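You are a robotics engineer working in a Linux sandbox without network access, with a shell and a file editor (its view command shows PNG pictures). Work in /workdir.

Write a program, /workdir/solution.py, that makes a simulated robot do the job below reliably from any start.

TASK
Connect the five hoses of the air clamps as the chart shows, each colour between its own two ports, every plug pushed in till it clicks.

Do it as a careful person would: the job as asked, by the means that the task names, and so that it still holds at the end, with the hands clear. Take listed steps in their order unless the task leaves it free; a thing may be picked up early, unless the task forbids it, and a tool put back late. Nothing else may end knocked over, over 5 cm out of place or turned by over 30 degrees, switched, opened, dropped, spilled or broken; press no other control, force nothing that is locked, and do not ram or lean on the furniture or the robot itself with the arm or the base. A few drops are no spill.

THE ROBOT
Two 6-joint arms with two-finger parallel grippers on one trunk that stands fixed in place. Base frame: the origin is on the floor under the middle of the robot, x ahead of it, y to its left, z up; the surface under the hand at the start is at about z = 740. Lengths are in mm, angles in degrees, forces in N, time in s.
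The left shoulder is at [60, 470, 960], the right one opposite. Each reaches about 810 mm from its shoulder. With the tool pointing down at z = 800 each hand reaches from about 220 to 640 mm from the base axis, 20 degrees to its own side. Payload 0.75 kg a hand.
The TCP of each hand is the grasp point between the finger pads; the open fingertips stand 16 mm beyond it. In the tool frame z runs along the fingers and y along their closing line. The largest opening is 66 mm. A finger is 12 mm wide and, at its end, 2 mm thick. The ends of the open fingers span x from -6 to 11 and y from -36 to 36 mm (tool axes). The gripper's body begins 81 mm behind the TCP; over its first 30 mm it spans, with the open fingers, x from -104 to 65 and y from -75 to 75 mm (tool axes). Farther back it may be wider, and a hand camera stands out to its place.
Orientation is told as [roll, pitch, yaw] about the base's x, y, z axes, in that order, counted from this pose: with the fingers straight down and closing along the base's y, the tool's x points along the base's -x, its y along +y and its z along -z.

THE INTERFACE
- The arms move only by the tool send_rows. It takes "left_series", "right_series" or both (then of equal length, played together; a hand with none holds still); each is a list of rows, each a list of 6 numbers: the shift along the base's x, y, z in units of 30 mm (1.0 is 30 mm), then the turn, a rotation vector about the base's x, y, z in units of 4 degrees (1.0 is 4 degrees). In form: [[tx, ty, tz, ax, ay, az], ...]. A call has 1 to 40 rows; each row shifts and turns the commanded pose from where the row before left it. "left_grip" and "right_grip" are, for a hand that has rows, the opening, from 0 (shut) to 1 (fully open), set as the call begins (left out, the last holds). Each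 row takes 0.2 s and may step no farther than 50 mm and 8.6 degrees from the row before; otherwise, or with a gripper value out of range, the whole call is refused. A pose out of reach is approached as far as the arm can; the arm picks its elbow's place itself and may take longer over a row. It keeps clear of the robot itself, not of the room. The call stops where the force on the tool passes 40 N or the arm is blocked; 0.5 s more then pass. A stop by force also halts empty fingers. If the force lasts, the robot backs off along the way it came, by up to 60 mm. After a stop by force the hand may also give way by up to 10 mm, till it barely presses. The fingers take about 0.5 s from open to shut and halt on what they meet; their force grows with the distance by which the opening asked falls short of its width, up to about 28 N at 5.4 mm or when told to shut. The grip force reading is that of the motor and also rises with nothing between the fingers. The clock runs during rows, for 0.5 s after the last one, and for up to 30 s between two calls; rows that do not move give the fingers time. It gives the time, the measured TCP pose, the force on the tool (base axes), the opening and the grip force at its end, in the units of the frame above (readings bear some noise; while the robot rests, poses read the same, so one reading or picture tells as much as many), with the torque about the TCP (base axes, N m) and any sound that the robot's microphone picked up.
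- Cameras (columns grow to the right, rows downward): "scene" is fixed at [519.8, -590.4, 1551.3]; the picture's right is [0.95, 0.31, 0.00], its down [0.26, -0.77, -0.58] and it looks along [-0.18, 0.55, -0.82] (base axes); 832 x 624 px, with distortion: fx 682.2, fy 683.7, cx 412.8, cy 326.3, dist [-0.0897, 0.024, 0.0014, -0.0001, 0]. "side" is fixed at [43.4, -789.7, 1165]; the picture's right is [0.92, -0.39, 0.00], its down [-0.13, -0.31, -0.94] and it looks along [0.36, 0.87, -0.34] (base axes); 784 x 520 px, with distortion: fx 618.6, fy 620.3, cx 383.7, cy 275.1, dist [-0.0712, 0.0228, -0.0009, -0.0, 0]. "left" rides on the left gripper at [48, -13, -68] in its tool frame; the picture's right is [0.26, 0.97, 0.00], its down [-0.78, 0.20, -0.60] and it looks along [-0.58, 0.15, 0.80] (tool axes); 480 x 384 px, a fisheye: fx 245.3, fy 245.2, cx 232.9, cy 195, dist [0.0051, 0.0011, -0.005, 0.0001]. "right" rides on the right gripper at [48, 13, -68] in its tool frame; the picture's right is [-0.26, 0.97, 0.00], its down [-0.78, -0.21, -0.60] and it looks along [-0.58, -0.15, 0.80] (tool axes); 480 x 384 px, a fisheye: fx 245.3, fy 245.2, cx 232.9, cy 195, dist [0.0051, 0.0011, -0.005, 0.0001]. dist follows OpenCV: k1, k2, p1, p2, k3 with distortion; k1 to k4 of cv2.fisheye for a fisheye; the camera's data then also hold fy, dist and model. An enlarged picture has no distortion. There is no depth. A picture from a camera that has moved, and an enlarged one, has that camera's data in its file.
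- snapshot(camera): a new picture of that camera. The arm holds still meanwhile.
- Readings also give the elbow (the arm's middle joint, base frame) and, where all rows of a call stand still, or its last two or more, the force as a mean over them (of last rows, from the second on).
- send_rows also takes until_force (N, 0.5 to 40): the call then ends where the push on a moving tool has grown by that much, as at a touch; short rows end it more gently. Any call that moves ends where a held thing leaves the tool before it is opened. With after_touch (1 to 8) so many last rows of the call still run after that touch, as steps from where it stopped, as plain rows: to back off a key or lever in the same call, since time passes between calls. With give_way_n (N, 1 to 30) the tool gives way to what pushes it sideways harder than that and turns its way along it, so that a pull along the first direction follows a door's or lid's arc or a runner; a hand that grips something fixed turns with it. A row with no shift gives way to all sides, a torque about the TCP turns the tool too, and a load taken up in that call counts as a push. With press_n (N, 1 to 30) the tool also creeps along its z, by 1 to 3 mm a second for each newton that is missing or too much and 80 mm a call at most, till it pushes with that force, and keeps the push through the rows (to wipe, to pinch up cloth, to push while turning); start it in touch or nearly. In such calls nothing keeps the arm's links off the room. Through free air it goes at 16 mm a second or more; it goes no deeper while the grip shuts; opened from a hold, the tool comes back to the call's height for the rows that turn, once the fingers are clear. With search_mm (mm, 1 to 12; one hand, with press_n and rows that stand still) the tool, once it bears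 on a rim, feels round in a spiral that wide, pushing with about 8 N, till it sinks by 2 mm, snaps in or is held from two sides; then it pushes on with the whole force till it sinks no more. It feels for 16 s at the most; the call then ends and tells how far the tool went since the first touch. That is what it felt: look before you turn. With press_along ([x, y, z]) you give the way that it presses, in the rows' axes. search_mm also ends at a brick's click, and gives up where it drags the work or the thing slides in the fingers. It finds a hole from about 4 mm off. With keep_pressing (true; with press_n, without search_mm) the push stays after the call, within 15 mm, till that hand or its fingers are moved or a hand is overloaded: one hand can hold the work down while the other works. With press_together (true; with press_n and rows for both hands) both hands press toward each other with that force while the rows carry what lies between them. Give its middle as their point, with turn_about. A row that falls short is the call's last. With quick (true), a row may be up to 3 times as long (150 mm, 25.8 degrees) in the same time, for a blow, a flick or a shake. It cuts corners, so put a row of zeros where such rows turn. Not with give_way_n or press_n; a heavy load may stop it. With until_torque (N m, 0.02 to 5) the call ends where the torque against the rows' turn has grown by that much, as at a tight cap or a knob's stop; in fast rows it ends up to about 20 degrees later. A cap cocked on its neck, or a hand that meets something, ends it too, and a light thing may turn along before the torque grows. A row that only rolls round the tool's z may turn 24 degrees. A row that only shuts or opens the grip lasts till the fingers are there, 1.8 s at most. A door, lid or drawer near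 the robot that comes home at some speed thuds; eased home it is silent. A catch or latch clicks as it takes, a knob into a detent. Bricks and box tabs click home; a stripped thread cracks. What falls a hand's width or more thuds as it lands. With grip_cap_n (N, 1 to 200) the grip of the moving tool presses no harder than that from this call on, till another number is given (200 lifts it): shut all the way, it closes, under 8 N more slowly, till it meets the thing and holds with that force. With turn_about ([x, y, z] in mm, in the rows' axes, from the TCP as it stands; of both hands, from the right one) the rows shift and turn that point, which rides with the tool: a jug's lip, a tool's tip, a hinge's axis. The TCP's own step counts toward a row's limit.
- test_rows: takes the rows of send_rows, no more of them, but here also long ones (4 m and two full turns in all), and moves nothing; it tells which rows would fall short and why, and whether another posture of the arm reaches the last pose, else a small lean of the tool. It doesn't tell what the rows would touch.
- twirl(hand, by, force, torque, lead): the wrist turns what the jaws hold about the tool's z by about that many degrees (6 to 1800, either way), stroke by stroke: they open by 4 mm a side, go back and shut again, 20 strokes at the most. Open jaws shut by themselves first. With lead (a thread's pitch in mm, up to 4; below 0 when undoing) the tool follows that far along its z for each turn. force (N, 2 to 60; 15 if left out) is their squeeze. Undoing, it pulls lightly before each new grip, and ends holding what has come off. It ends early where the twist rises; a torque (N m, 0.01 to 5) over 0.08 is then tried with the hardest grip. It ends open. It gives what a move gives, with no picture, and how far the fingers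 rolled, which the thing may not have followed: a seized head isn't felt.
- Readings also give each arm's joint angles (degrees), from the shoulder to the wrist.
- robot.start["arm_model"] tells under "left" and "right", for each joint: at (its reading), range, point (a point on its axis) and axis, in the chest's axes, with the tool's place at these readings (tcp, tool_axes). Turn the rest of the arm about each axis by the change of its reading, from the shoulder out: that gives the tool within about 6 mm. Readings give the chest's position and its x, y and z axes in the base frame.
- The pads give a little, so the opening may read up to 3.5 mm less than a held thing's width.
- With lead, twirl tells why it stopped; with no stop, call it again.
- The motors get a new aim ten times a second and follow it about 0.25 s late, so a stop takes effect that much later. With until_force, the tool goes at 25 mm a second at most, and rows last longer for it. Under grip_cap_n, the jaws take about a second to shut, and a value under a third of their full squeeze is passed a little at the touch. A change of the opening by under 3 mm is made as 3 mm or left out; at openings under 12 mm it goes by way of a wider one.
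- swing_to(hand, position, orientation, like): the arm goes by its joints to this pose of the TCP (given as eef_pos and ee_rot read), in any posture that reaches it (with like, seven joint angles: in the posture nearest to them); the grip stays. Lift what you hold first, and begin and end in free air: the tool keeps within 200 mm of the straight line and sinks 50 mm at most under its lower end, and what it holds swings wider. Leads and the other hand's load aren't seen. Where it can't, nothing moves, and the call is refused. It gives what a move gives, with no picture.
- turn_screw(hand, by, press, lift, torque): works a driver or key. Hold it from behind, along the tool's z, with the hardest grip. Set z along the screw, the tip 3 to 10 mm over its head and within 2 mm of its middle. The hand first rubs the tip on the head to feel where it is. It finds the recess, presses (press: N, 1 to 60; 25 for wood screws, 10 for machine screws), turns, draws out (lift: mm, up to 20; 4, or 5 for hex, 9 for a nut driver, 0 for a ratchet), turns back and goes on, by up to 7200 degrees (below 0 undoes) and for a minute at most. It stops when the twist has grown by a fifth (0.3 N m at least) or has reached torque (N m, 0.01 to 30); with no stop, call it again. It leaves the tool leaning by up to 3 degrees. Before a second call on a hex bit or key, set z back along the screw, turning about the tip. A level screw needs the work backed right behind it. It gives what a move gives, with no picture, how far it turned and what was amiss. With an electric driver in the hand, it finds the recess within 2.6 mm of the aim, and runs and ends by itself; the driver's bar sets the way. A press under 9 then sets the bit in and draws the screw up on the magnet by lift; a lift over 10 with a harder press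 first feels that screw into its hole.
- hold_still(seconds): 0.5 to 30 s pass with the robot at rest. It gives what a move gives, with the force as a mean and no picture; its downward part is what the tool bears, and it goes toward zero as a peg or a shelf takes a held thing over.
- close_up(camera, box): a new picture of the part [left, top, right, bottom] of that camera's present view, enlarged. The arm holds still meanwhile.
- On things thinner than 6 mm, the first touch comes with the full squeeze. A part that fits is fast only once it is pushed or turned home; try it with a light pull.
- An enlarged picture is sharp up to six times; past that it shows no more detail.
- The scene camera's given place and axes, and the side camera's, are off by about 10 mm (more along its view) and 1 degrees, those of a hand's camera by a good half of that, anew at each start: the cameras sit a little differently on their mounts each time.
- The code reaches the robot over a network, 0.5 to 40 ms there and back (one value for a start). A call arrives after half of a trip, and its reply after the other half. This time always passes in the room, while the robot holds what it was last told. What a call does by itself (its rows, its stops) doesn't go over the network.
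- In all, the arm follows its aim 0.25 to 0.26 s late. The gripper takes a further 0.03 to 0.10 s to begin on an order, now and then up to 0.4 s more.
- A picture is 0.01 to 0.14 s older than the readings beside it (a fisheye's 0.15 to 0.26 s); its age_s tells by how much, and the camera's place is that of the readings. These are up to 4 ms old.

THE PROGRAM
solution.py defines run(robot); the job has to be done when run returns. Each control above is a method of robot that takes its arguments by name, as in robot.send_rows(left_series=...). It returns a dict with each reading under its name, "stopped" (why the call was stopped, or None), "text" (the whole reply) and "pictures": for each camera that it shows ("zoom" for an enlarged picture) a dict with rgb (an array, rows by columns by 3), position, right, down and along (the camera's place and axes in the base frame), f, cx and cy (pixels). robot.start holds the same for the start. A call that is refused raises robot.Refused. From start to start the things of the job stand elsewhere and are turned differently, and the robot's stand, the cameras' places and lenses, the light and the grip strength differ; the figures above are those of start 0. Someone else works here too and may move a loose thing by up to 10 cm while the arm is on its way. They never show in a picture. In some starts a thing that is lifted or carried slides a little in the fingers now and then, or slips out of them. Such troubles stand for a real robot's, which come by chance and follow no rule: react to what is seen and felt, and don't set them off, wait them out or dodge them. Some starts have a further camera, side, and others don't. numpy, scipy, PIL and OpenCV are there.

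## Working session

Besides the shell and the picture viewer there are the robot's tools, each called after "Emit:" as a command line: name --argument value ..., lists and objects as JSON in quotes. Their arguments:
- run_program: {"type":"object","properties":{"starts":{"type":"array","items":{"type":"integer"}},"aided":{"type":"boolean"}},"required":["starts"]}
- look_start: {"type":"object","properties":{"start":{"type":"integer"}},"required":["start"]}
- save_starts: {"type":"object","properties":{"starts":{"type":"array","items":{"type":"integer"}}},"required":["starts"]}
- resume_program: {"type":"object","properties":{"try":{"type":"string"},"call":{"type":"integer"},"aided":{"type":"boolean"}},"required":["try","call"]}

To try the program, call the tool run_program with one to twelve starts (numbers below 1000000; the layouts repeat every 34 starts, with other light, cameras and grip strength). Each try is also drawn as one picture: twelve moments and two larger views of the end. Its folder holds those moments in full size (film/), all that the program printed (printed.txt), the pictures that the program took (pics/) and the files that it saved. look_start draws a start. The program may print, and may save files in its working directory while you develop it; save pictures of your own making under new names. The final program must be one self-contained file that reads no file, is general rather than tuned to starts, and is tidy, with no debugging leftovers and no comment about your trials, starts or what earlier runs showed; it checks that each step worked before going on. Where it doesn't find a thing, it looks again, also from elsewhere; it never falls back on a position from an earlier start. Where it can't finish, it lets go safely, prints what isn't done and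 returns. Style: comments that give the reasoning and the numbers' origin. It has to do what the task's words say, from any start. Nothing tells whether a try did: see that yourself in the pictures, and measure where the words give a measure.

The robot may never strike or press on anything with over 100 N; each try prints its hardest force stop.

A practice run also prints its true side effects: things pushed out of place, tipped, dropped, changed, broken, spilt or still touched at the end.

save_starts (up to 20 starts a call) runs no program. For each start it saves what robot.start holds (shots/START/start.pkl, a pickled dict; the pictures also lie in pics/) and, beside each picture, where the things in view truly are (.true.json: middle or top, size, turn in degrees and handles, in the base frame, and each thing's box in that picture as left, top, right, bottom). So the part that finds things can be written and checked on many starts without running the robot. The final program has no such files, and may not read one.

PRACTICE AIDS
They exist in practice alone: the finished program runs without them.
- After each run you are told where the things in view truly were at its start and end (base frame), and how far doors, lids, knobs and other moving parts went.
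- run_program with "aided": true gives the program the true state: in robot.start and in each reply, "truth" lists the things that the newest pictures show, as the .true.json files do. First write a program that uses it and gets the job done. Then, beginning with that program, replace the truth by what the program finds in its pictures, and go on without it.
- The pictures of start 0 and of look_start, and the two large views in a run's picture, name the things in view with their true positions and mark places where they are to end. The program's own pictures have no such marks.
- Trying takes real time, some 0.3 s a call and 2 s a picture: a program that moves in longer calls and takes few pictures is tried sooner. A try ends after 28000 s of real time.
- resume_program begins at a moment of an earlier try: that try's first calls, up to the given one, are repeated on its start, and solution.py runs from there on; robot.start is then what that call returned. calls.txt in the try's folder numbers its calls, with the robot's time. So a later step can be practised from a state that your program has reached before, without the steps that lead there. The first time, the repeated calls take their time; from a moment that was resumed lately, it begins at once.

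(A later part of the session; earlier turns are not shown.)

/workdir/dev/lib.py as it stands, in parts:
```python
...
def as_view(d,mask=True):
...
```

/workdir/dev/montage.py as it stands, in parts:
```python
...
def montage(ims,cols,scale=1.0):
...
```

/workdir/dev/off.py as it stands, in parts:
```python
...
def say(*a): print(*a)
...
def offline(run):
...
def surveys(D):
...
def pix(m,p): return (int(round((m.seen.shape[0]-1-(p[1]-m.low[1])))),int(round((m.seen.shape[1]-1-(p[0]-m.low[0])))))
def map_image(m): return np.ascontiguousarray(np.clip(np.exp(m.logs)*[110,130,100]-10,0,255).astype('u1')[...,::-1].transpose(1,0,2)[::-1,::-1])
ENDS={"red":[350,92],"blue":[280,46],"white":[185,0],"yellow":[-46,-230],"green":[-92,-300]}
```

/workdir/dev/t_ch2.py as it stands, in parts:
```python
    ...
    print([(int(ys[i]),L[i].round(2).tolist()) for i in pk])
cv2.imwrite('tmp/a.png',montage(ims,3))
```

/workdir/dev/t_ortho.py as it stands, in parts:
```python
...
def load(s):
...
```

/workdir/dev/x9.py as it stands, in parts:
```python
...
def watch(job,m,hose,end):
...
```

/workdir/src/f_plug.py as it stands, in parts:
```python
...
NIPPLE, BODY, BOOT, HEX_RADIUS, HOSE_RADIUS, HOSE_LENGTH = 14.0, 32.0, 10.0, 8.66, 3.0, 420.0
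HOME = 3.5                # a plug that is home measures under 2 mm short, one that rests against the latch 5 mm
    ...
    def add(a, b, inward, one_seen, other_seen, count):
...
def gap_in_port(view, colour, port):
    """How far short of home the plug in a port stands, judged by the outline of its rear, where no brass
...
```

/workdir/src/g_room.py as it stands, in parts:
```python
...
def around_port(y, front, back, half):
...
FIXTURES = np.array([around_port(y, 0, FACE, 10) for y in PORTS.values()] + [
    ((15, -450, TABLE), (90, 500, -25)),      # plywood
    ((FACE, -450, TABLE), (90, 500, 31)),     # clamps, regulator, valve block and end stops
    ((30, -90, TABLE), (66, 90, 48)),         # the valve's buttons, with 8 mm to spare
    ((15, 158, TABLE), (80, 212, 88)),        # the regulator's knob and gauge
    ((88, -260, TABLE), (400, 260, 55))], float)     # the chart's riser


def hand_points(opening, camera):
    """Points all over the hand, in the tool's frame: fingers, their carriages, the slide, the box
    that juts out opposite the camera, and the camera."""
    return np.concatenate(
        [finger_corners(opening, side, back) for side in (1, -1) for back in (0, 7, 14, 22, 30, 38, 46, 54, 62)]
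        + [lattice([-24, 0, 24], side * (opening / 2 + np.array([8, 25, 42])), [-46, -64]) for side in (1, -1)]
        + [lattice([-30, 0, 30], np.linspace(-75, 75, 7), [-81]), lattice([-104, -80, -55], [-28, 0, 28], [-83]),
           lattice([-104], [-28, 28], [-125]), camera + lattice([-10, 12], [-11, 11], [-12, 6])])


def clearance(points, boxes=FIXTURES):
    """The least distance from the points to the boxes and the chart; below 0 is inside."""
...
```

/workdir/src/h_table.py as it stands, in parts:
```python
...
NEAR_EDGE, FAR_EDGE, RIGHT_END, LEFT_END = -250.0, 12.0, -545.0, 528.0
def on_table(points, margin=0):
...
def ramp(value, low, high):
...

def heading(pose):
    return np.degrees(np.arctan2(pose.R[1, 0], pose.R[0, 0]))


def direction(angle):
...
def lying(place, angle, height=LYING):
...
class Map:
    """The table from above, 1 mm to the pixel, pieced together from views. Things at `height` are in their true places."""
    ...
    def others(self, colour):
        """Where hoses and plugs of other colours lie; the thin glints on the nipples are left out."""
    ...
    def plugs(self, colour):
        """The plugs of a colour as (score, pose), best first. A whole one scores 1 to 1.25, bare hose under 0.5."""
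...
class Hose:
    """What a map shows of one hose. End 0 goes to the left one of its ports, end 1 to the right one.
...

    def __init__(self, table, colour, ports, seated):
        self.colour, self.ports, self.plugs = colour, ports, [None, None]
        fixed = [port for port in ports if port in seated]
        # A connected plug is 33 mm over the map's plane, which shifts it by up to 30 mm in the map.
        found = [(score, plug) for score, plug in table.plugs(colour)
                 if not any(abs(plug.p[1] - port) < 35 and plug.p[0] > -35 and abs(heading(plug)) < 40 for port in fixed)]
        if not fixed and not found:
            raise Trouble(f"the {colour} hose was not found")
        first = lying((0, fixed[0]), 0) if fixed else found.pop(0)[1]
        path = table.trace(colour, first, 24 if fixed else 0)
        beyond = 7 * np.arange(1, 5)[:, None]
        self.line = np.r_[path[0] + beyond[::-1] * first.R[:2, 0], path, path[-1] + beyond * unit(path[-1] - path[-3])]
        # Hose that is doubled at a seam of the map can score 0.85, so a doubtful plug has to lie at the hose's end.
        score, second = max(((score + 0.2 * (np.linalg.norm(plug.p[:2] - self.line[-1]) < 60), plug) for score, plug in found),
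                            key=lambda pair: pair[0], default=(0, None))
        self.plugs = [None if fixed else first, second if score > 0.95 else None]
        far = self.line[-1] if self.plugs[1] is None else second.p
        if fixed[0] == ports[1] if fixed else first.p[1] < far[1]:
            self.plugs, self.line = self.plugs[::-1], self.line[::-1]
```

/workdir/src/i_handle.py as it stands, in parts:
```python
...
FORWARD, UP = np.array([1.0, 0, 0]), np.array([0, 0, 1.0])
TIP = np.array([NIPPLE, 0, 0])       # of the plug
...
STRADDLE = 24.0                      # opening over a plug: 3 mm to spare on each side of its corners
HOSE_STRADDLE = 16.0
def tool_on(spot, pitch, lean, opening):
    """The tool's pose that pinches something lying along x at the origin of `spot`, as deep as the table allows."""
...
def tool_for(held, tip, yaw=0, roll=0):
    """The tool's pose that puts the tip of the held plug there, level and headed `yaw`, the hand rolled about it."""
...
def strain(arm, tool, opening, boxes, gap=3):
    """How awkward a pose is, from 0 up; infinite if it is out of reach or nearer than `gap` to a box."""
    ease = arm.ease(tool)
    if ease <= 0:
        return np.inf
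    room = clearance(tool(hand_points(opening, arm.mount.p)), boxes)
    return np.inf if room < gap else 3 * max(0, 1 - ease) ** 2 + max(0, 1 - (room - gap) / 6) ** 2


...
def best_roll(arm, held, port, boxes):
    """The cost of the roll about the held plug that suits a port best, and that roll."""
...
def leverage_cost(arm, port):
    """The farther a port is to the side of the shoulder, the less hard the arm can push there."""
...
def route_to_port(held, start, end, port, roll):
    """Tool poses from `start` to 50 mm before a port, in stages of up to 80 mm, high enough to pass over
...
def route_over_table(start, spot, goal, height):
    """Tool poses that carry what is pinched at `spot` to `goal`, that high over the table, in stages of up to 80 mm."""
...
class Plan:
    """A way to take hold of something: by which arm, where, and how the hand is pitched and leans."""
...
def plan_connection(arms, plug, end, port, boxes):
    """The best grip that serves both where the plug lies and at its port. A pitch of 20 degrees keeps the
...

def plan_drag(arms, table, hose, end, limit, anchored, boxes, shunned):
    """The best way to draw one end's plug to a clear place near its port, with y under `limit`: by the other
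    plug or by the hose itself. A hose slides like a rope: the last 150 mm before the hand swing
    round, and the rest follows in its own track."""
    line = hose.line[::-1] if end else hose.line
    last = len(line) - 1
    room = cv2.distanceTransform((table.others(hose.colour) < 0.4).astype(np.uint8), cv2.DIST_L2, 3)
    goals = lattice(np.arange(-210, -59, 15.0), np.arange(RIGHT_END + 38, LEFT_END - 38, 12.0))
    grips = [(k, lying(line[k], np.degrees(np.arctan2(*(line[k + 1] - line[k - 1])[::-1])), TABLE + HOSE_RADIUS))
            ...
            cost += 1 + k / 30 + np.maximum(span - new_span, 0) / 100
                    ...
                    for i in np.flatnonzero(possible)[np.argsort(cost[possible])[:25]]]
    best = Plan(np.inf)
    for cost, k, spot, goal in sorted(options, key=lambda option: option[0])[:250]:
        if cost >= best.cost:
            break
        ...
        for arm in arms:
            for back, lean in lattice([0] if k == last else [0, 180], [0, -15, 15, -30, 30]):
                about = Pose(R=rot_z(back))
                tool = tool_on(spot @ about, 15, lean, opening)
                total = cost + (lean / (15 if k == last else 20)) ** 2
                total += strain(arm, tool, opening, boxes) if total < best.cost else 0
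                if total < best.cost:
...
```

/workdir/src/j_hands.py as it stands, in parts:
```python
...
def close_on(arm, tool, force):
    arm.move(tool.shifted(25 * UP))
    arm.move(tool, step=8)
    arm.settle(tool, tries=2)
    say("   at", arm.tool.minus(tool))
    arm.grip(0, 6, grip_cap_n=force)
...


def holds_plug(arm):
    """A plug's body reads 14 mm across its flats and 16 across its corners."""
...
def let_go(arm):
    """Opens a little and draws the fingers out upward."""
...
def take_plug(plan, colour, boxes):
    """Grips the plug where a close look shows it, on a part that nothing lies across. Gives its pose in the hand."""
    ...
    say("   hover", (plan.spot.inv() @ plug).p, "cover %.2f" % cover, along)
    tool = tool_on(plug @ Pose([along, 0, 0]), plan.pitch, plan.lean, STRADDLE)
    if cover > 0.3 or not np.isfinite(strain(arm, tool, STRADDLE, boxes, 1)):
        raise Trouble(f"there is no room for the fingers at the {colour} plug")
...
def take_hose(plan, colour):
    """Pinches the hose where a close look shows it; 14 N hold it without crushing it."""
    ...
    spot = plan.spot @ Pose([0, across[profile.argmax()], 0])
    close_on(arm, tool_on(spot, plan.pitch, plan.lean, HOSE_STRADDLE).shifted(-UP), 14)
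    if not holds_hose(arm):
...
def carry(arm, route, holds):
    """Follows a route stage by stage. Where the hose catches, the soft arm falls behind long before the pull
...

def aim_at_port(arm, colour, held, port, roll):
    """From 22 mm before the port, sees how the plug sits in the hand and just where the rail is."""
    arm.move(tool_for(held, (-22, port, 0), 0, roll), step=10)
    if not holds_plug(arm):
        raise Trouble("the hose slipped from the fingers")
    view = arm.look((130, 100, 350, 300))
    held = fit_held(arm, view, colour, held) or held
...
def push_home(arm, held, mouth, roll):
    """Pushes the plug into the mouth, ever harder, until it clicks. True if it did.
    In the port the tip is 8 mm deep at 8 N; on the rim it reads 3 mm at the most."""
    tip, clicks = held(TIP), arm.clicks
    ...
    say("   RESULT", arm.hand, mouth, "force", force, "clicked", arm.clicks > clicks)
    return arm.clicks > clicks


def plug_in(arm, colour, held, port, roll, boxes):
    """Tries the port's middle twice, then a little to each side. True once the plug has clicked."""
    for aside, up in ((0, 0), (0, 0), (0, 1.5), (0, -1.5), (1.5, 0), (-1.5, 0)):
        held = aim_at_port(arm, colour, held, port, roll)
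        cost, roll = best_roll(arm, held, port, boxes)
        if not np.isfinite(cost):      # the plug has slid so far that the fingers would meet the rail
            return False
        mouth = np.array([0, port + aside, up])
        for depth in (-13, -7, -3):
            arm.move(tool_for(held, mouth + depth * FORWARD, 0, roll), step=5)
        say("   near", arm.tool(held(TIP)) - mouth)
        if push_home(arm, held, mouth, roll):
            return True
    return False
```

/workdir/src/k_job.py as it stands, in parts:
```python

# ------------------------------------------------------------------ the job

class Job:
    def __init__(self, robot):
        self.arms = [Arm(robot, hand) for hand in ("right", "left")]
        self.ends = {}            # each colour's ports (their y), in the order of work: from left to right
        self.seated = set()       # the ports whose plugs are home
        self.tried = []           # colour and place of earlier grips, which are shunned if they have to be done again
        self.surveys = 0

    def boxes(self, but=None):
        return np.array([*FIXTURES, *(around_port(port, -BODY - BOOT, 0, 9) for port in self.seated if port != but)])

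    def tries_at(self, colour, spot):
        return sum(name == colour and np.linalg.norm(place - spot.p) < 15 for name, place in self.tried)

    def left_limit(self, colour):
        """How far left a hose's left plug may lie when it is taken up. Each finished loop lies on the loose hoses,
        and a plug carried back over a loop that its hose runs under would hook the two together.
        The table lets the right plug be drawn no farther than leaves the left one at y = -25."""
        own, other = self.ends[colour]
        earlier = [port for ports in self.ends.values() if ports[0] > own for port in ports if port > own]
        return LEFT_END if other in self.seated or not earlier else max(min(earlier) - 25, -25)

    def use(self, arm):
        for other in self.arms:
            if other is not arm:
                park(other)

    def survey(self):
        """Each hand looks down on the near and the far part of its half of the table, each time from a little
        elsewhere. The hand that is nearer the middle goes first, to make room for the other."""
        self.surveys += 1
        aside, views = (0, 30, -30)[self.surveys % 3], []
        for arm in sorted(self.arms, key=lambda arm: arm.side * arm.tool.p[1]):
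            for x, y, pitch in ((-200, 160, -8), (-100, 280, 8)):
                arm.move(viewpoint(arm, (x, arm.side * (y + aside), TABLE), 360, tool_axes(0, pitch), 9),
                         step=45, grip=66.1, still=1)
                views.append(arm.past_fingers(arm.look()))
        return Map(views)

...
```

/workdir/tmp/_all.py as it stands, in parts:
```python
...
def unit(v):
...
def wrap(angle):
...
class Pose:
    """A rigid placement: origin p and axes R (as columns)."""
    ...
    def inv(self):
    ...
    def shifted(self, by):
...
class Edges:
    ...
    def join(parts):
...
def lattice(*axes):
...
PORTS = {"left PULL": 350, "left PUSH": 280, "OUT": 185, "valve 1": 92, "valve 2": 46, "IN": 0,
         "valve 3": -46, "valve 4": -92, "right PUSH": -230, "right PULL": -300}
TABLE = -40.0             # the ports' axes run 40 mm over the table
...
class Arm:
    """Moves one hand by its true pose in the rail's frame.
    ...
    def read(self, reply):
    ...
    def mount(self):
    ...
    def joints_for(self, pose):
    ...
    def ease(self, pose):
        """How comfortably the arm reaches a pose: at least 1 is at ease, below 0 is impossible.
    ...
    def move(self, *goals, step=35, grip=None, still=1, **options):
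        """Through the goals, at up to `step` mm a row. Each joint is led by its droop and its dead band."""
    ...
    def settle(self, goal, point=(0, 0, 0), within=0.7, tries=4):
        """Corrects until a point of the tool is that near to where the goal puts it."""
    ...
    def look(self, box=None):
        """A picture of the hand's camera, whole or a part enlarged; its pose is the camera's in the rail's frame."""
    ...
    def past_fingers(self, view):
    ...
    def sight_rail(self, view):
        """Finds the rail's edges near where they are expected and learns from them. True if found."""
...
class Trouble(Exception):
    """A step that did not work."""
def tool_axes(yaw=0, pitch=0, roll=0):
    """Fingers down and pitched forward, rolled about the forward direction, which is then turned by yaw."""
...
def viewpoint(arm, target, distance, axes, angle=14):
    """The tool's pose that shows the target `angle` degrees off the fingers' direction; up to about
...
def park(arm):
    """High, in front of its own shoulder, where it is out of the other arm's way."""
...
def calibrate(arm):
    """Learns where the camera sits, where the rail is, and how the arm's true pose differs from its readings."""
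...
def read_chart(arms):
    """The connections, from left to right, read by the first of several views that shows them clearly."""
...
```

```bash
cd /workdir && cat > dev/t_stand.py <<'EOF'
exec(open('/workdir/dev/off.py').read())
import re
D=pickle.load(open('runs/021_start5/data.pkl','rb')); rows={}; obs=[]
for yaw,pitch,lean,x,y,r in D:
    t=r['text']; m=re.search(r'\(row (\d+): (\w+ \w+)',t)
    if not m: z='  .'; obs.append((yaw,pitch,lean,x,y,None))
    elif m[2]=='the arm' and int(m[1])>2: z=904-4*(int(m[1])-2); obs.append((yaw,pitch,lean,x,y,z))
    else: z='  j' if m[2]!='the arm' else 'top'
    rows.setdefault((yaw,pitch,lean),{}).setdefault(y,[]).append(str(z))
for k,v in rows.items(): print(k,' | '.join(f'{y}: '+' '.join(z) for y,z in v.items()))
pickle.dump(obs,open('tmp/obs.pkl','wb'))
EOF
python dev/t_stand.py
```

```text
(-90, 20, 0) -620: 820 812 768   .   . | -545: 868 832 768   .   . | -470: 872 828 768   .   . | -395: 852 812 768   .   . | -320: 852 812 768   .   . | -200: 852 808 768   .   . | -50: 852 812 768   .   .
(90, 20, 0) -620:   .   .   .   .   . | -545: 852 812 768   .   . | -470: 880 832 768   .   . | -395: 868 828 768   .   . | -320: 852 812 768   .   . | -200: 852 812 768   .   . | -50: 852 812 768   .   .
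(-90, 20, -15) -620: 812 752   .   .   . | -545: 844 752   .   .   . | -470: 844 752   .   .   . | -395: 844 752   .   .   . | -320: 844 752   .   .   . | -200: 844 752   .   .   . | -50: 844 752   .   .   .
(-90, 20, 15) -620: 836 828 792   j   j | -545: 892 868 844   j   j | -470: 892 864 840   j   j | -395: 864 828   j   j   j | -320: 852 828   j   j   j | -200:   j   j   j   j   . | -50: 852 828 792 772   .
(0, 20, 0) -620: 804 780 780   .   . | -545: 856 840 788   .   . | -470: 880 852 824   .   . | -395: 832 788 788   .   . | -320: 804 784 788   .   . | -200: 804 788 788   .   . | -50: 804 788 788   .   .
(150, 20, 0) -620:   j   j   j   j   j | -545:   j   j   .   .   . | -470: 800   .   .   .   . | -395: 800   .   .   .   . | -320: 800   .   .   .   . | -200: 800   .   .   .   . | -50: 800   .   .   .   .
(-150, 20, 0) -620: 796   .   .   .   . | -545: 796   .   .   .   . | -470: 796 752   .   .   . | -395:   j   .   .   .   . | -320:   j   j   j   j   j | -200:   j   j   j   j   j | -50:   j   j   j   j   j
```

```bash
cd /workdir && python - <<'EOF'
def edit(p,*pairs):
    s=open(p).read()
    for a,b in zip(pairs[::2],pairs[1::2]):
        assert a in s,(p,a)
        s=s.replace(a,b)
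    open(p,'w').write(s)

edit('src/g_room.py',
'''    ((88, -260, TABLE), (400, 260, 55))], float)     # the chart's riser
''','''    ((88, -260, TABLE), (400, 260, 55))], float)     # the chart's riser
STAND = 176.0      # the base's x of the front of the robot's own stand, as test_rows finds it


def obstacles(filled):
    """The fixtures, and in these ports a plug and the start of its hose."""
    return np.array([*FIXTURES, *(around_port(port, -BODY - BOOT, 0, 9) for port in filled),
                     *(around_port(port, -75, -BODY - BOOT, 4) for port in filled)])
''',
'''    """Points all over the hand, in the tool's frame: fingers, their carriages, the slide, the box
    that juts out opposite the camera, and the camera."""''','''    """Points all over the hand, in the tool's frame: fingers, their carriages, the slide, the box
    that juts out opposite the camera, the camera's bracket, and the camera."""''',
'''lattice([-104], [-28, 28], [-125]), camera''','''lattice([-104], [-28, 28], [-125]), lattice([65], [-20, 20], [-83, -111]),
           camera''')

edit('src/i_handle.py',
'''    room = clearance(tool(hand_points(opening, arm.mount.p)), boxes)
''','''    points = hand_points(opening, arm.mount.p)
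    room = min(clearance(tool(points), boxes), arm.chain.pose(arm.joints_for(tool))(points)[:, 0].min() - STAND)
''')
s=open('src/i_handle.py').read(); a=s.index('def plan_drag'); b=s.index('    best = Plan(np.inf)\n')
s=s[:a]+'''def foresee_drag(line, k, goals):
    """Where a hose comes to lie when its point k is carried to each of the goals: the hand's heading, the plug at
    the line's start, and whether the move is of use. Held close to that plug, the hose just carries it along.
    Held farther off, it slides like a rope: the last 150 mm swing round, and the rest follows in its own track."""
    moves, angle = goals - line[k], bearing(line[k + 1 if k + 1 < len(line) else k] - line[k - 1])
    if k <= 11:
        return np.full(len(goals), angle), line[0] + moves, np.linalg.norm(moves, axis=1) > 35
    join = max(k - 22, 0)
    pull = goals - line[join]
    drawn = np.linalg.norm(pull, axis=1) - np.linalg.norm(line[k] - line[join])
    plug = (np.stack([np.interp(drawn / 7, np.arange(join + 1), line[:join + 1, i]) for i in (0, 1)], 1)
            + np.maximum(drawn - 7 * join, 0)[:, None] * unit(pull + 1e-6))
    return bearing(pull), plug, (drawn > 35) & (np.abs(wrap(bearing(pull) - angle)) < 70)


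def plan_drag(arms, table, hose, end, limit, anchored, boxes, shunned):
    """The best way to draw one end's plug to a clear place near its port, with y under `limit`: by the other
    plug or by the hose itself. The costs keep things off the rail, the table's edge and each other."""
    line = hose.line[::-1] if end else hose.line
    last = len(line) - 1
    room = cv2.distanceTransform((table.others(hose.colour) < 0.4).astype(np.uint8), cv2.DIST_L2, 3)
    goals = lattice(np.arange(-210, -59, 15.0), np.arange(RIGHT_END + 38, LEFT_END - 38, 12.0))
    grips = [(k, lying(line[k], bearing(line[k + 1] - line[k - 1]), TABLE + HOSE_RADIUS))
             for k in range(7, last - (20 if anchored else 7), 2)      # a connected hose is in the air for 110 mm
             if table.at(table.shares[hose.colour], line[k - 1:k + 2]).min() > 0.5 and on_table(line[k], 4)]
    if hose.plugs[1 - end] is not None:
        grips.append((last, hose.plugs[1 - end] @ Pose([-18, 0, 0])))
    options = []
    for k, spot in grips:
        here, rest = spot.p[:2], 7 * (last - k)
        angle, plug, possible = foresee_drag(np.r_[line[:k], [here], line[k + 1:]], k, goals)
        cost = (((plug[:, 1] - hose.ports[end]) / 120) ** 2 + np.maximum(plug[:, 1] - limit + 8, 0) / 6
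                + 10 * ramp(plug[:, 0], -85, 0) + 10 * ramp(plug[:, 0], -180, -260) + 3 * ramp(table.at(room, plug), 40, 10)
                + 1.5 * ramp(goals[:, 0], -110, -60) + 1.5 * ramp(goals[:, 0], -170, -220) + 3 * ramp(table.at(room, goals), 40, 10)
                + 3 * ramp(table.at(room, here), 20, 6) + (wrap(angle - heading(spot)) / 50) ** 2
                + (np.linalg.norm(goals - here, axis=1) / 400) ** 2 + shunned(spot))
        possible &= on_table(plug, 10)
        if rest:      # what lies beyond the hand sticks out ahead of it, and is pushed together or pulled
            span, new_span = np.linalg.norm(here - line[-1]), np.linalg.norm(goals - line[-1], axis=1)
            cost += (1 + k / 30 + np.maximum(span - new_span, 0) / 100
                     + 6 * ramp(goals[:, 0] + min(rest, 130) * direction(angle)[:, 0], -200, -260))
            if anchored:
                possible &= new_span < max(span, rest - 60)
            else:      # at worst the far plug is shoved straight on; it must not leave the table or hit the woodwork
                onward = unit(line[-1] - line[-4])
                shoved = line[-1] + np.maximum((goals - here) @ onward, 0)[:, None] * onward
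                possible &= (shoved[:, 1] < LEFT_END - 10) & (shoved[:, 1] > min(RIGHT_END + 30, line[-1, 1] - 5))
                cost += 6 * ramp(shoved[:, 0], -200, -260)
        options += [(cost[i], k, spot, lying(goals[i], angle[i], spot.p[2]))
                    for i in np.flatnonzero(possible)[np.argsort(cost[possible])[:12]]]
'''+s[b:]
open('src/i_handle.py','w').write(s)
edit('src/i_handle.py','line[k + 1 if k + 1 < len(line) else k]','line[min(k + 1, len(line) - 1)]',
'''for back, lean in lattice([0] if k == last else [0, 180], [0, -15, 15, -30, 30]):''','''for back, lean in lattice([0] if k == last else [0, 180], [0, -15, 15, -25, 25]):''',
'''(lean / (15 if k == last else 20)) ** 2''','''(lean / 14) ** 2''')
edit('src/h_table.py','''def heading(pose):
    return np.degrees(np.arctan2(pose.R[1, 0], pose.R[0, 0]))
''','''def bearing(vector):
    return np.degrees(np.arctan2(vector[..., 1], vector[..., 0]))


def heading(pose):
    return bearing(pose.R[:, 0])
''','ports, seated):','ports, filled):','if port in seated]','if port in filled]')

edit('src/j_hands.py',
'''    arm.move(tool.shifted(25 * UP))
    arm.move(tool, step=8)
    arm.settle(tool, tries=2)
''','''    """Corrects its place while still 6 mm up, where no hose can be under the fingertips, then sinks and shuts."""
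    arm.move(tool.shifted(25 * UP))
    arm.move(tool.shifted(6 * UP), step=8)
    arm.settle(tool.shifted(6 * UP), tries=2)
    arm.move(tool, step=4)
''',
'''    tool = tool_on(plug @ Pose([along, 0, 0]), plan.pitch, plan.lean, STRADDLE)
''','''    tool = tool_on(plug @ Pose([along, 0, 0]), plan.pitch, plan.lean, 2 * HEX_RADIUS)
''',
'''plan.lean, HOSE_STRADDLE).shifted(-UP), 14)''','''plan.lean, 2 * HOSE_RADIUS).shifted(-UP), 14)''',
'''    """From 22 mm before the port, sees how the plug sits in the hand and just where the rail is."""
    arm.move(tool_for(held, (-22, port, 0), 0, roll), step=10)
    if not holds_plug(arm):
        raise Trouble("the hose slipped from the fingers")
''','''    """With the plug before its port, sees how it sits in the hand and just where the rail is."""
''','def aim_at_port(arm, colour, held, port, roll):','def take_aim(arm, colour, held):',
'''until it clicks. True if it did.
    In the port''','''until it clicks. True if the tip is in the port.
    In the port''',
'''    return arm.clicks > clicks

''','''    return depth > 5.5

''')
s=open('src/j_hands.py').read(); a=s.index('def plug_in')
s=s[:a]+'''def plug_in(arm, colour, held, port, roll, boxes):
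    """Tries the port's middle twice, then a little to each side. False if the plug is still in the hand and outside.
    One that is in but has not clicked is wedged there, and is not pulled back."""
    for aside, up in ((0, 0), (0, 0), (0, 1.5), (0, -1.5), (1.5, 0), (-1.5, 0)):
        arm.move(tool_for(held, (-22, port, 0), 0, roll), step=10)
        if not holds_plug(arm):
            return True
        held = take_aim(arm, colour, held)
        cost, roll = best_roll(arm, held, port, boxes)
        if not np.isfinite(cost):      # the plug has slid so far that the fingers would meet the rail
            return False
        mouth = np.array([0, port + aside, up])
        for depth in (-13, -7, -3):
            arm.move(tool_for(held, mouth + depth * FORWARD, 0, roll), step=5)
        say("   near", arm.tool(held(TIP)) - mouth)
        if push_home(arm, held, mouth, roll):
            return True
    return False
'''
open('src/j_hands.py','w').write(s)

open('src/k_job.py','w').write('''

# ------------------------------------------------------------------ the job

class Job:
    def __init__(self, robot):
        self.arms = [Arm(robot, hand) for hand in ("right", "left")]
        self.ends = {}            # each colour's ports (their y), in the order of work: from left to right
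        self.filled = set()       # the ports that hold a plug,
        self.clicked = set()      # those where it was heard to click,
        self.home = set()         # and those where it was then seen to be all the way in
        self.tried = []           # colour and place of earlier grips, which are shunned if they have to be done again
        self.table, self.surveys = None, 0

    def tries_at(self, colour, spot):
        return sum(name == colour and np.linalg.norm(place - spot.p) < 15 for name, place in self.tried)

    def left_limit(self, colour):
        """How far left a hose's left plug may lie when it is taken up. Each finished loop lies on the loose hoses,
        and a plug carried back over a loop that its hose runs under would hook the two together.
        The table lets the right plug be drawn no farther than leaves the left one at y = -25."""
        own, other = self.ends[colour]
        earlier = [port for ports in self.ends.values() if ports[0] > own for port in ports if port > own]
        return LEFT_END if other in self.filled or not earlier else max(min(earlier) - 25, -25)

    def use(self, arm):
        """Makes room for an arm, which is about to change what lies on the table."""
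        self.table = None
        for other in self.arms:
            if other is not arm:
                park(other)

    def survey(self):
        """Each hand looks down on the near and the far part of its half of the table, each time from a little
        elsewhere. The hand that is nearer the middle goes first, to make room for the other."""
        self.surveys += 1
        aside, views = (0, 30, -30)[self.surveys % 3], []
        for arm in sorted(self.arms, key=lambda arm: arm.side * arm.tool.p[1]):
            for x, y, pitch in ((-200, 160, -8), (-100, 280, 8)):
                arm.move(viewpoint(arm, (x, arm.side * (y + aside), TABLE), 360, tool_axes(0, pitch), 9),
                         step=45, grip=66.1, still=1)
                views.append(arm.past_fingers(arm.look()))
        return Map(views)

    def drag(self, hose, end):
        colour, boxes = hose.colour, obstacles(self.filled)
        plan = plan_drag(self.arms, self.table, hose, end, LEFT_END if end else self.left_limit(colour),
                         hose.ports[1 - end] in self.filled, boxes, lambda spot: 4 * self.tries_at(colour, spot))
        if plan is None:
            raise Trouble(f"the {colour} hose cannot be reached")
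        arm = plan.arm
        say("DRAG", colour, end, arm.hand, "plug" if plan.by_plug else "hose", plan.spot.p[:2], "->", plan.goal.p[:2],
            "lean", plan.lean, "cost %.1f" % plan.cost)
        self.use(arm)
        self.tried.append((colour, plan.spot.p))
        try:
            if plan.by_plug:
                take_plug(plan, colour, boxes)
            else:
                take_hose(plan, colour)
            carry(arm, route_over_table(arm.tool, plan.spot, plan.goal, 40 if plan.by_plug else 25),
                  holds_plug if plan.by_plug else holds_hose)
        finally:
            let_go(arm)

    def connect(self, plan, colour, end):
        arm, port, boxes = plan.arm, self.ends[colour][end], obstacles(self.filled)
        say("CONNECT", colour, port, arm.hand, plan.spot.p[:2], round(heading(plan.spot)), "pitch", plan.pitch, "lean", plan.lean,
            "cost %.1f" % plan.cost)
        self.use(arm)
        self.tried.append((colour, plan.spot.p))
        try:
            held = take_plug(plan, colour, boxes)
            _, roll = best_roll(arm, held, port, boxes)
            route = route_to_port(held, arm.tool, end, port, roll)
            carry(arm, route, holds_plug)
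            clicks = arm.clicks
            if not plug_in(arm, colour, held, port, roll, boxes):
                arm.move(route[-1], step=15)
                arm.move(*route[::-1], step=25)      # back to where it lay
                raise Trouble(f"the {colour} plug did not go in")
        finally:
            let_go(arm)
        if arm.clicks > clicks:
            self.filled.add(port)
            self.clicked.add(port)
        else:
            self.secure([port])

    def work_on(self, colour, end, only_lay_out=False):
        """Connects one end, or just lays its plug where it can be taken up later, off the rail. Every attempt
        begins with a new survey, so whatever has slipped or been moved is found where it now lies."""
        port = self.ends[colour][end]
        for _ in range(4 if only_lay_out else 10):
            if port in self.filled:
                return
            try:
                self.table = self.table or self.survey()
                hose = Hose(self.table, colour, self.ends[colour], self.filled)
                plug = hose.plugs[end]
                watch(self, self.table, hose, end)
                x, y = hose.line[-end] if plug is None else plug([-14, 0, 0])[:2]
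                in_place = end == 1 or y < self.left_limit(colour) + 20
                if only_lay_out and in_place and x < -45:
                    return
                plan = None
                if not only_lay_out and in_place and plug is not None and self.tries_at(colour, plug @ Pose([-18, 0, 0])) < 2:
                    plan = plan_connection(self.arms, plug, end, port, obstacles(self.filled))
                if plan:
                    self.connect(plan, colour, end)
                else:
                    self.drag(hose, end)
            except Trouble as trouble:
                self.table = None
                print(f"Looking again: {trouble}.")
                say("TROUBLE", trouble)

    def gaps(self, ports):
        """Looks down on neighbouring ports and tells by how much each one's plug is short of home.
        What does not seem home gets a second look from elsewhere."""
        gaps = dict.fromkeys(ports, np.inf)
        for distance, yaw in ((190, 0), (170, 15)):
            arm, pose = max(((arm, viewpoint(arm, (-15, np.mean(ports), 0), distance, tool_axes(-arm.side * yaw, pitch), 12))
                             for arm in self.arms for pitch in (20, 30)), key=lambda option: option[0].ease(option[1]))
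            self.use(arm)
            arm.move(pose, grip=66.1)
            view = arm.past_fingers(arm.look())
            arm.sight_rail(view)
            gaps = {port: min(gaps[port], gap_in_port(view, colour, port))
                    for colour, own in self.ends.items() for port in own if port in ports}
            say("GAPS", arm.hand, gaps)
            if max(gaps.values()) <= HOME:
                break
        return gaps

    def push_again(self, port, gap, rank):
        """Takes a new grip on a plug that is in its port and pushes it home, with the best arm or the next best."""
        held, boxes = tool_on(lying((-18, 0), 0, 0), 20, 0, STRADDLE).inv(), obstacles(self.filled - {port})
        options = sorted(((cost + leverage_cost(arm, port), roll, arm) for arm in self.arms
                          for cost, roll in [best_roll(arm, held, port, boxes)] if cost < 50), key=lambda option: option[0])
        if not options:
            return
        _, roll, arm = options[rank % len(options)]
        say("AGAIN", port, arm.hand, roll)
        self.use(arm)
        tool, clicks = tool_for(held, (NIPPLE - gap, port, 0), 0, roll), arm.clicks
        arm.move(tool.shifted([-40, 0, 120]), tool.shifted([-10, 0, 50]), grip=STRADDLE)
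        arm.sight_rail(arm.past_fingers(arm.look()))
        try:
            close_on(arm, tool, 200)
            push_home(arm, held, np.array([0, port, 0]), roll)
        finally:
            let_go(arm)
        if arm.clicks > clicks:
            self.clicked.add(port)

    def secure(self, ports):
        """Sees what these ports hold, and pushes a plug that has not clicked or has come loose until it is home."""
        for attempt in range(5):
            gaps = self.gaps(ports)
            empty = {port for port in ports if gaps[port] == np.inf}
            self.filled = (self.filled | set(ports)) - empty
            self.clicked -= empty
            self.home = (self.home - set(ports)) | {port for port in ports if port in self.clicked and gaps[port] <= HOME}
            loose = set(ports) - empty - self.home
            if not loose or attempt == 4:
                return
            for port in loose:
                self.push_again(port, gaps[port], attempt // 2)

    def do(self):
        for arm in self.arms:
            self.use(arm)
            calibrate(arm)
        self.ends = read_chart(self.arms[::-1])
        say("CHART", self.ends)
        # Hoses are easiest to shift before any loop lies on them. The first one is taken up straight away.
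        for colour in list(self.ends)[:0:-1]:
            self.work_on(colour, 0, only_lay_out=True)
        ports = list(PORTS.values())
        for _ in range(4):
            for colour, (left, _) in self.ends.items():
                self.work_on(colour, 0)
                if left in self.filled:
                    self.work_on(colour, 1)
            # A tug on one hose can undo another's connection, so in the end all are checked by sight.
            for pair in zip(ports[::2], ports[1::2]):
                self.secure(pair)
            if len(self.home) == len(ports):
                return


def run(robot):
    job = Job(robot)
    try:
        job.do()
    except (Trouble, robot.Refused) as trouble:
        print(f"Stopped: {trouble}.")
    for arm in job.arms:
        park(arm)
    missing = [name for name, port in PORTS.items() if port not in job.home]
    print(f"Not done: no plug is known to be home in {', '.join(missing)}." if missing else "All five hoses are connected.")
''')
EOF
cat > dev/t_drag.py <<'EOF'
exec(open('/workdir/dev/off.py').read())
import time
ims=[]; LIM=dict(green=-25,yellow=-25,white=255,blue=325)
for s in range(1,13):
    D,arms=offline(f'019_start{s}'); S=surveys(D)
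    m=Map([as_view(d) for d in S[0]]); im=map_image(m); out=[]
    for c in LIM:
        h=Hose(m,c,ENDS[c],set()); x,y=h.line[0]
        if y<LIM[c]+20 and x<-45: continue
        t=time.time(); p=plan_drag(arms,m,h,0,LIM[c],False,FIXTURES,lambda s:0)
        k=np.linalg.norm(h.line-p.spot.p[:2],axis=1).argmin(); k=len(h.line)-1 if p.by_plug else k
        plug=foresee_drag(h.line,k,p.goal.p[None,:2])[1][0]
        col=dict(green=(0,255,0),yellow=(0,255,255),white=(255,255,255),blue=(255,100,0))[c]
        cv2.arrowedLine(im,pix(m,p.spot.p),pix(m,p.goal.p),(255,0,255),2,tipLength=.08); cv2.circle(im,pix(m,plug),12,col,3); cv2.circle(im,pix(m,plug),15,(0,0,0),1)
        out.append(f'{c[0]} {p.arm.hand[0]} k{k} l{p.lean} c{p.cost:.1f} {time.time()-t:.0f}s')
    print(s,' | '.join(out)); cv2.putText(im,str(s),(5,270),0,1,(255,255,255),2); ims.append(cv2.resize(im,None,fx=.48,fy=.48,interpolation=cv2.INTER_AREA))
cv2.imwrite('tmp/a.png',montage(ims,3))
EOF
python dev/t_drag.py
```

```text
1 g r k68 l0 c5.1 0s | y r k68 l0 c2.4 0s | w l k7 l0 c3.5 0s
2 g r k68 l0 c5.1 0s | y r k68 l0 c0.5 0s | b l k7 l0 c4.1 0s
3 g r k68 l0 c6.2 0s | y r k13 l-15 c9.7 1s | w r k68 l0 c3.3 0s | b r k68 l-15 c4.3 0s
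4 g r k68 l0 c2.5 0s | y r k68 l0 c2.8 0s | w l k7 l0 c3.8 0s | b l k7 l0 c2.4 0s
5 g r k68 l-15 c6.7 0s | y r k68 l0 c2.7 0s | w r k68 l0 c8.8 0s | b r k68 l0 c1.1 0s
6 g r k68 l0 c1.6 0s | y r k68 l0 c6.0 0s | w l k7 l-25 c8.6 0s | b l k7 l0 c1.9 0s
7 g r k68 l0 c4.1 0s | y r k68 l0 c1.3 0s | b r k68 l0 c1.8 0s
8 g r k68 l-15 c7.6 0s | y r k68 l0 c1.4 0s | b l k7 l-15 c3.4 0s
9 g r k68 l0 c5.0 0s | y r k68 l0 c8.9 0s | w r k68 l0 c5.1 0s | b l k11 l0 c2.5 0s
10 g r k68 l0 c3.4 0s | y r k68 l0 c0.3 0s | b l k7 l0 c3.2 0s
11 g r k68 l0 c5.2 0s | y r k68 l0 c3.7 0s | w r k49 l0 c4.7 0s
12 g r k68 l0 c3.4 0s | y r k68 l0 c1.4 0s | w l k7 l-15 c4.8 0s
```

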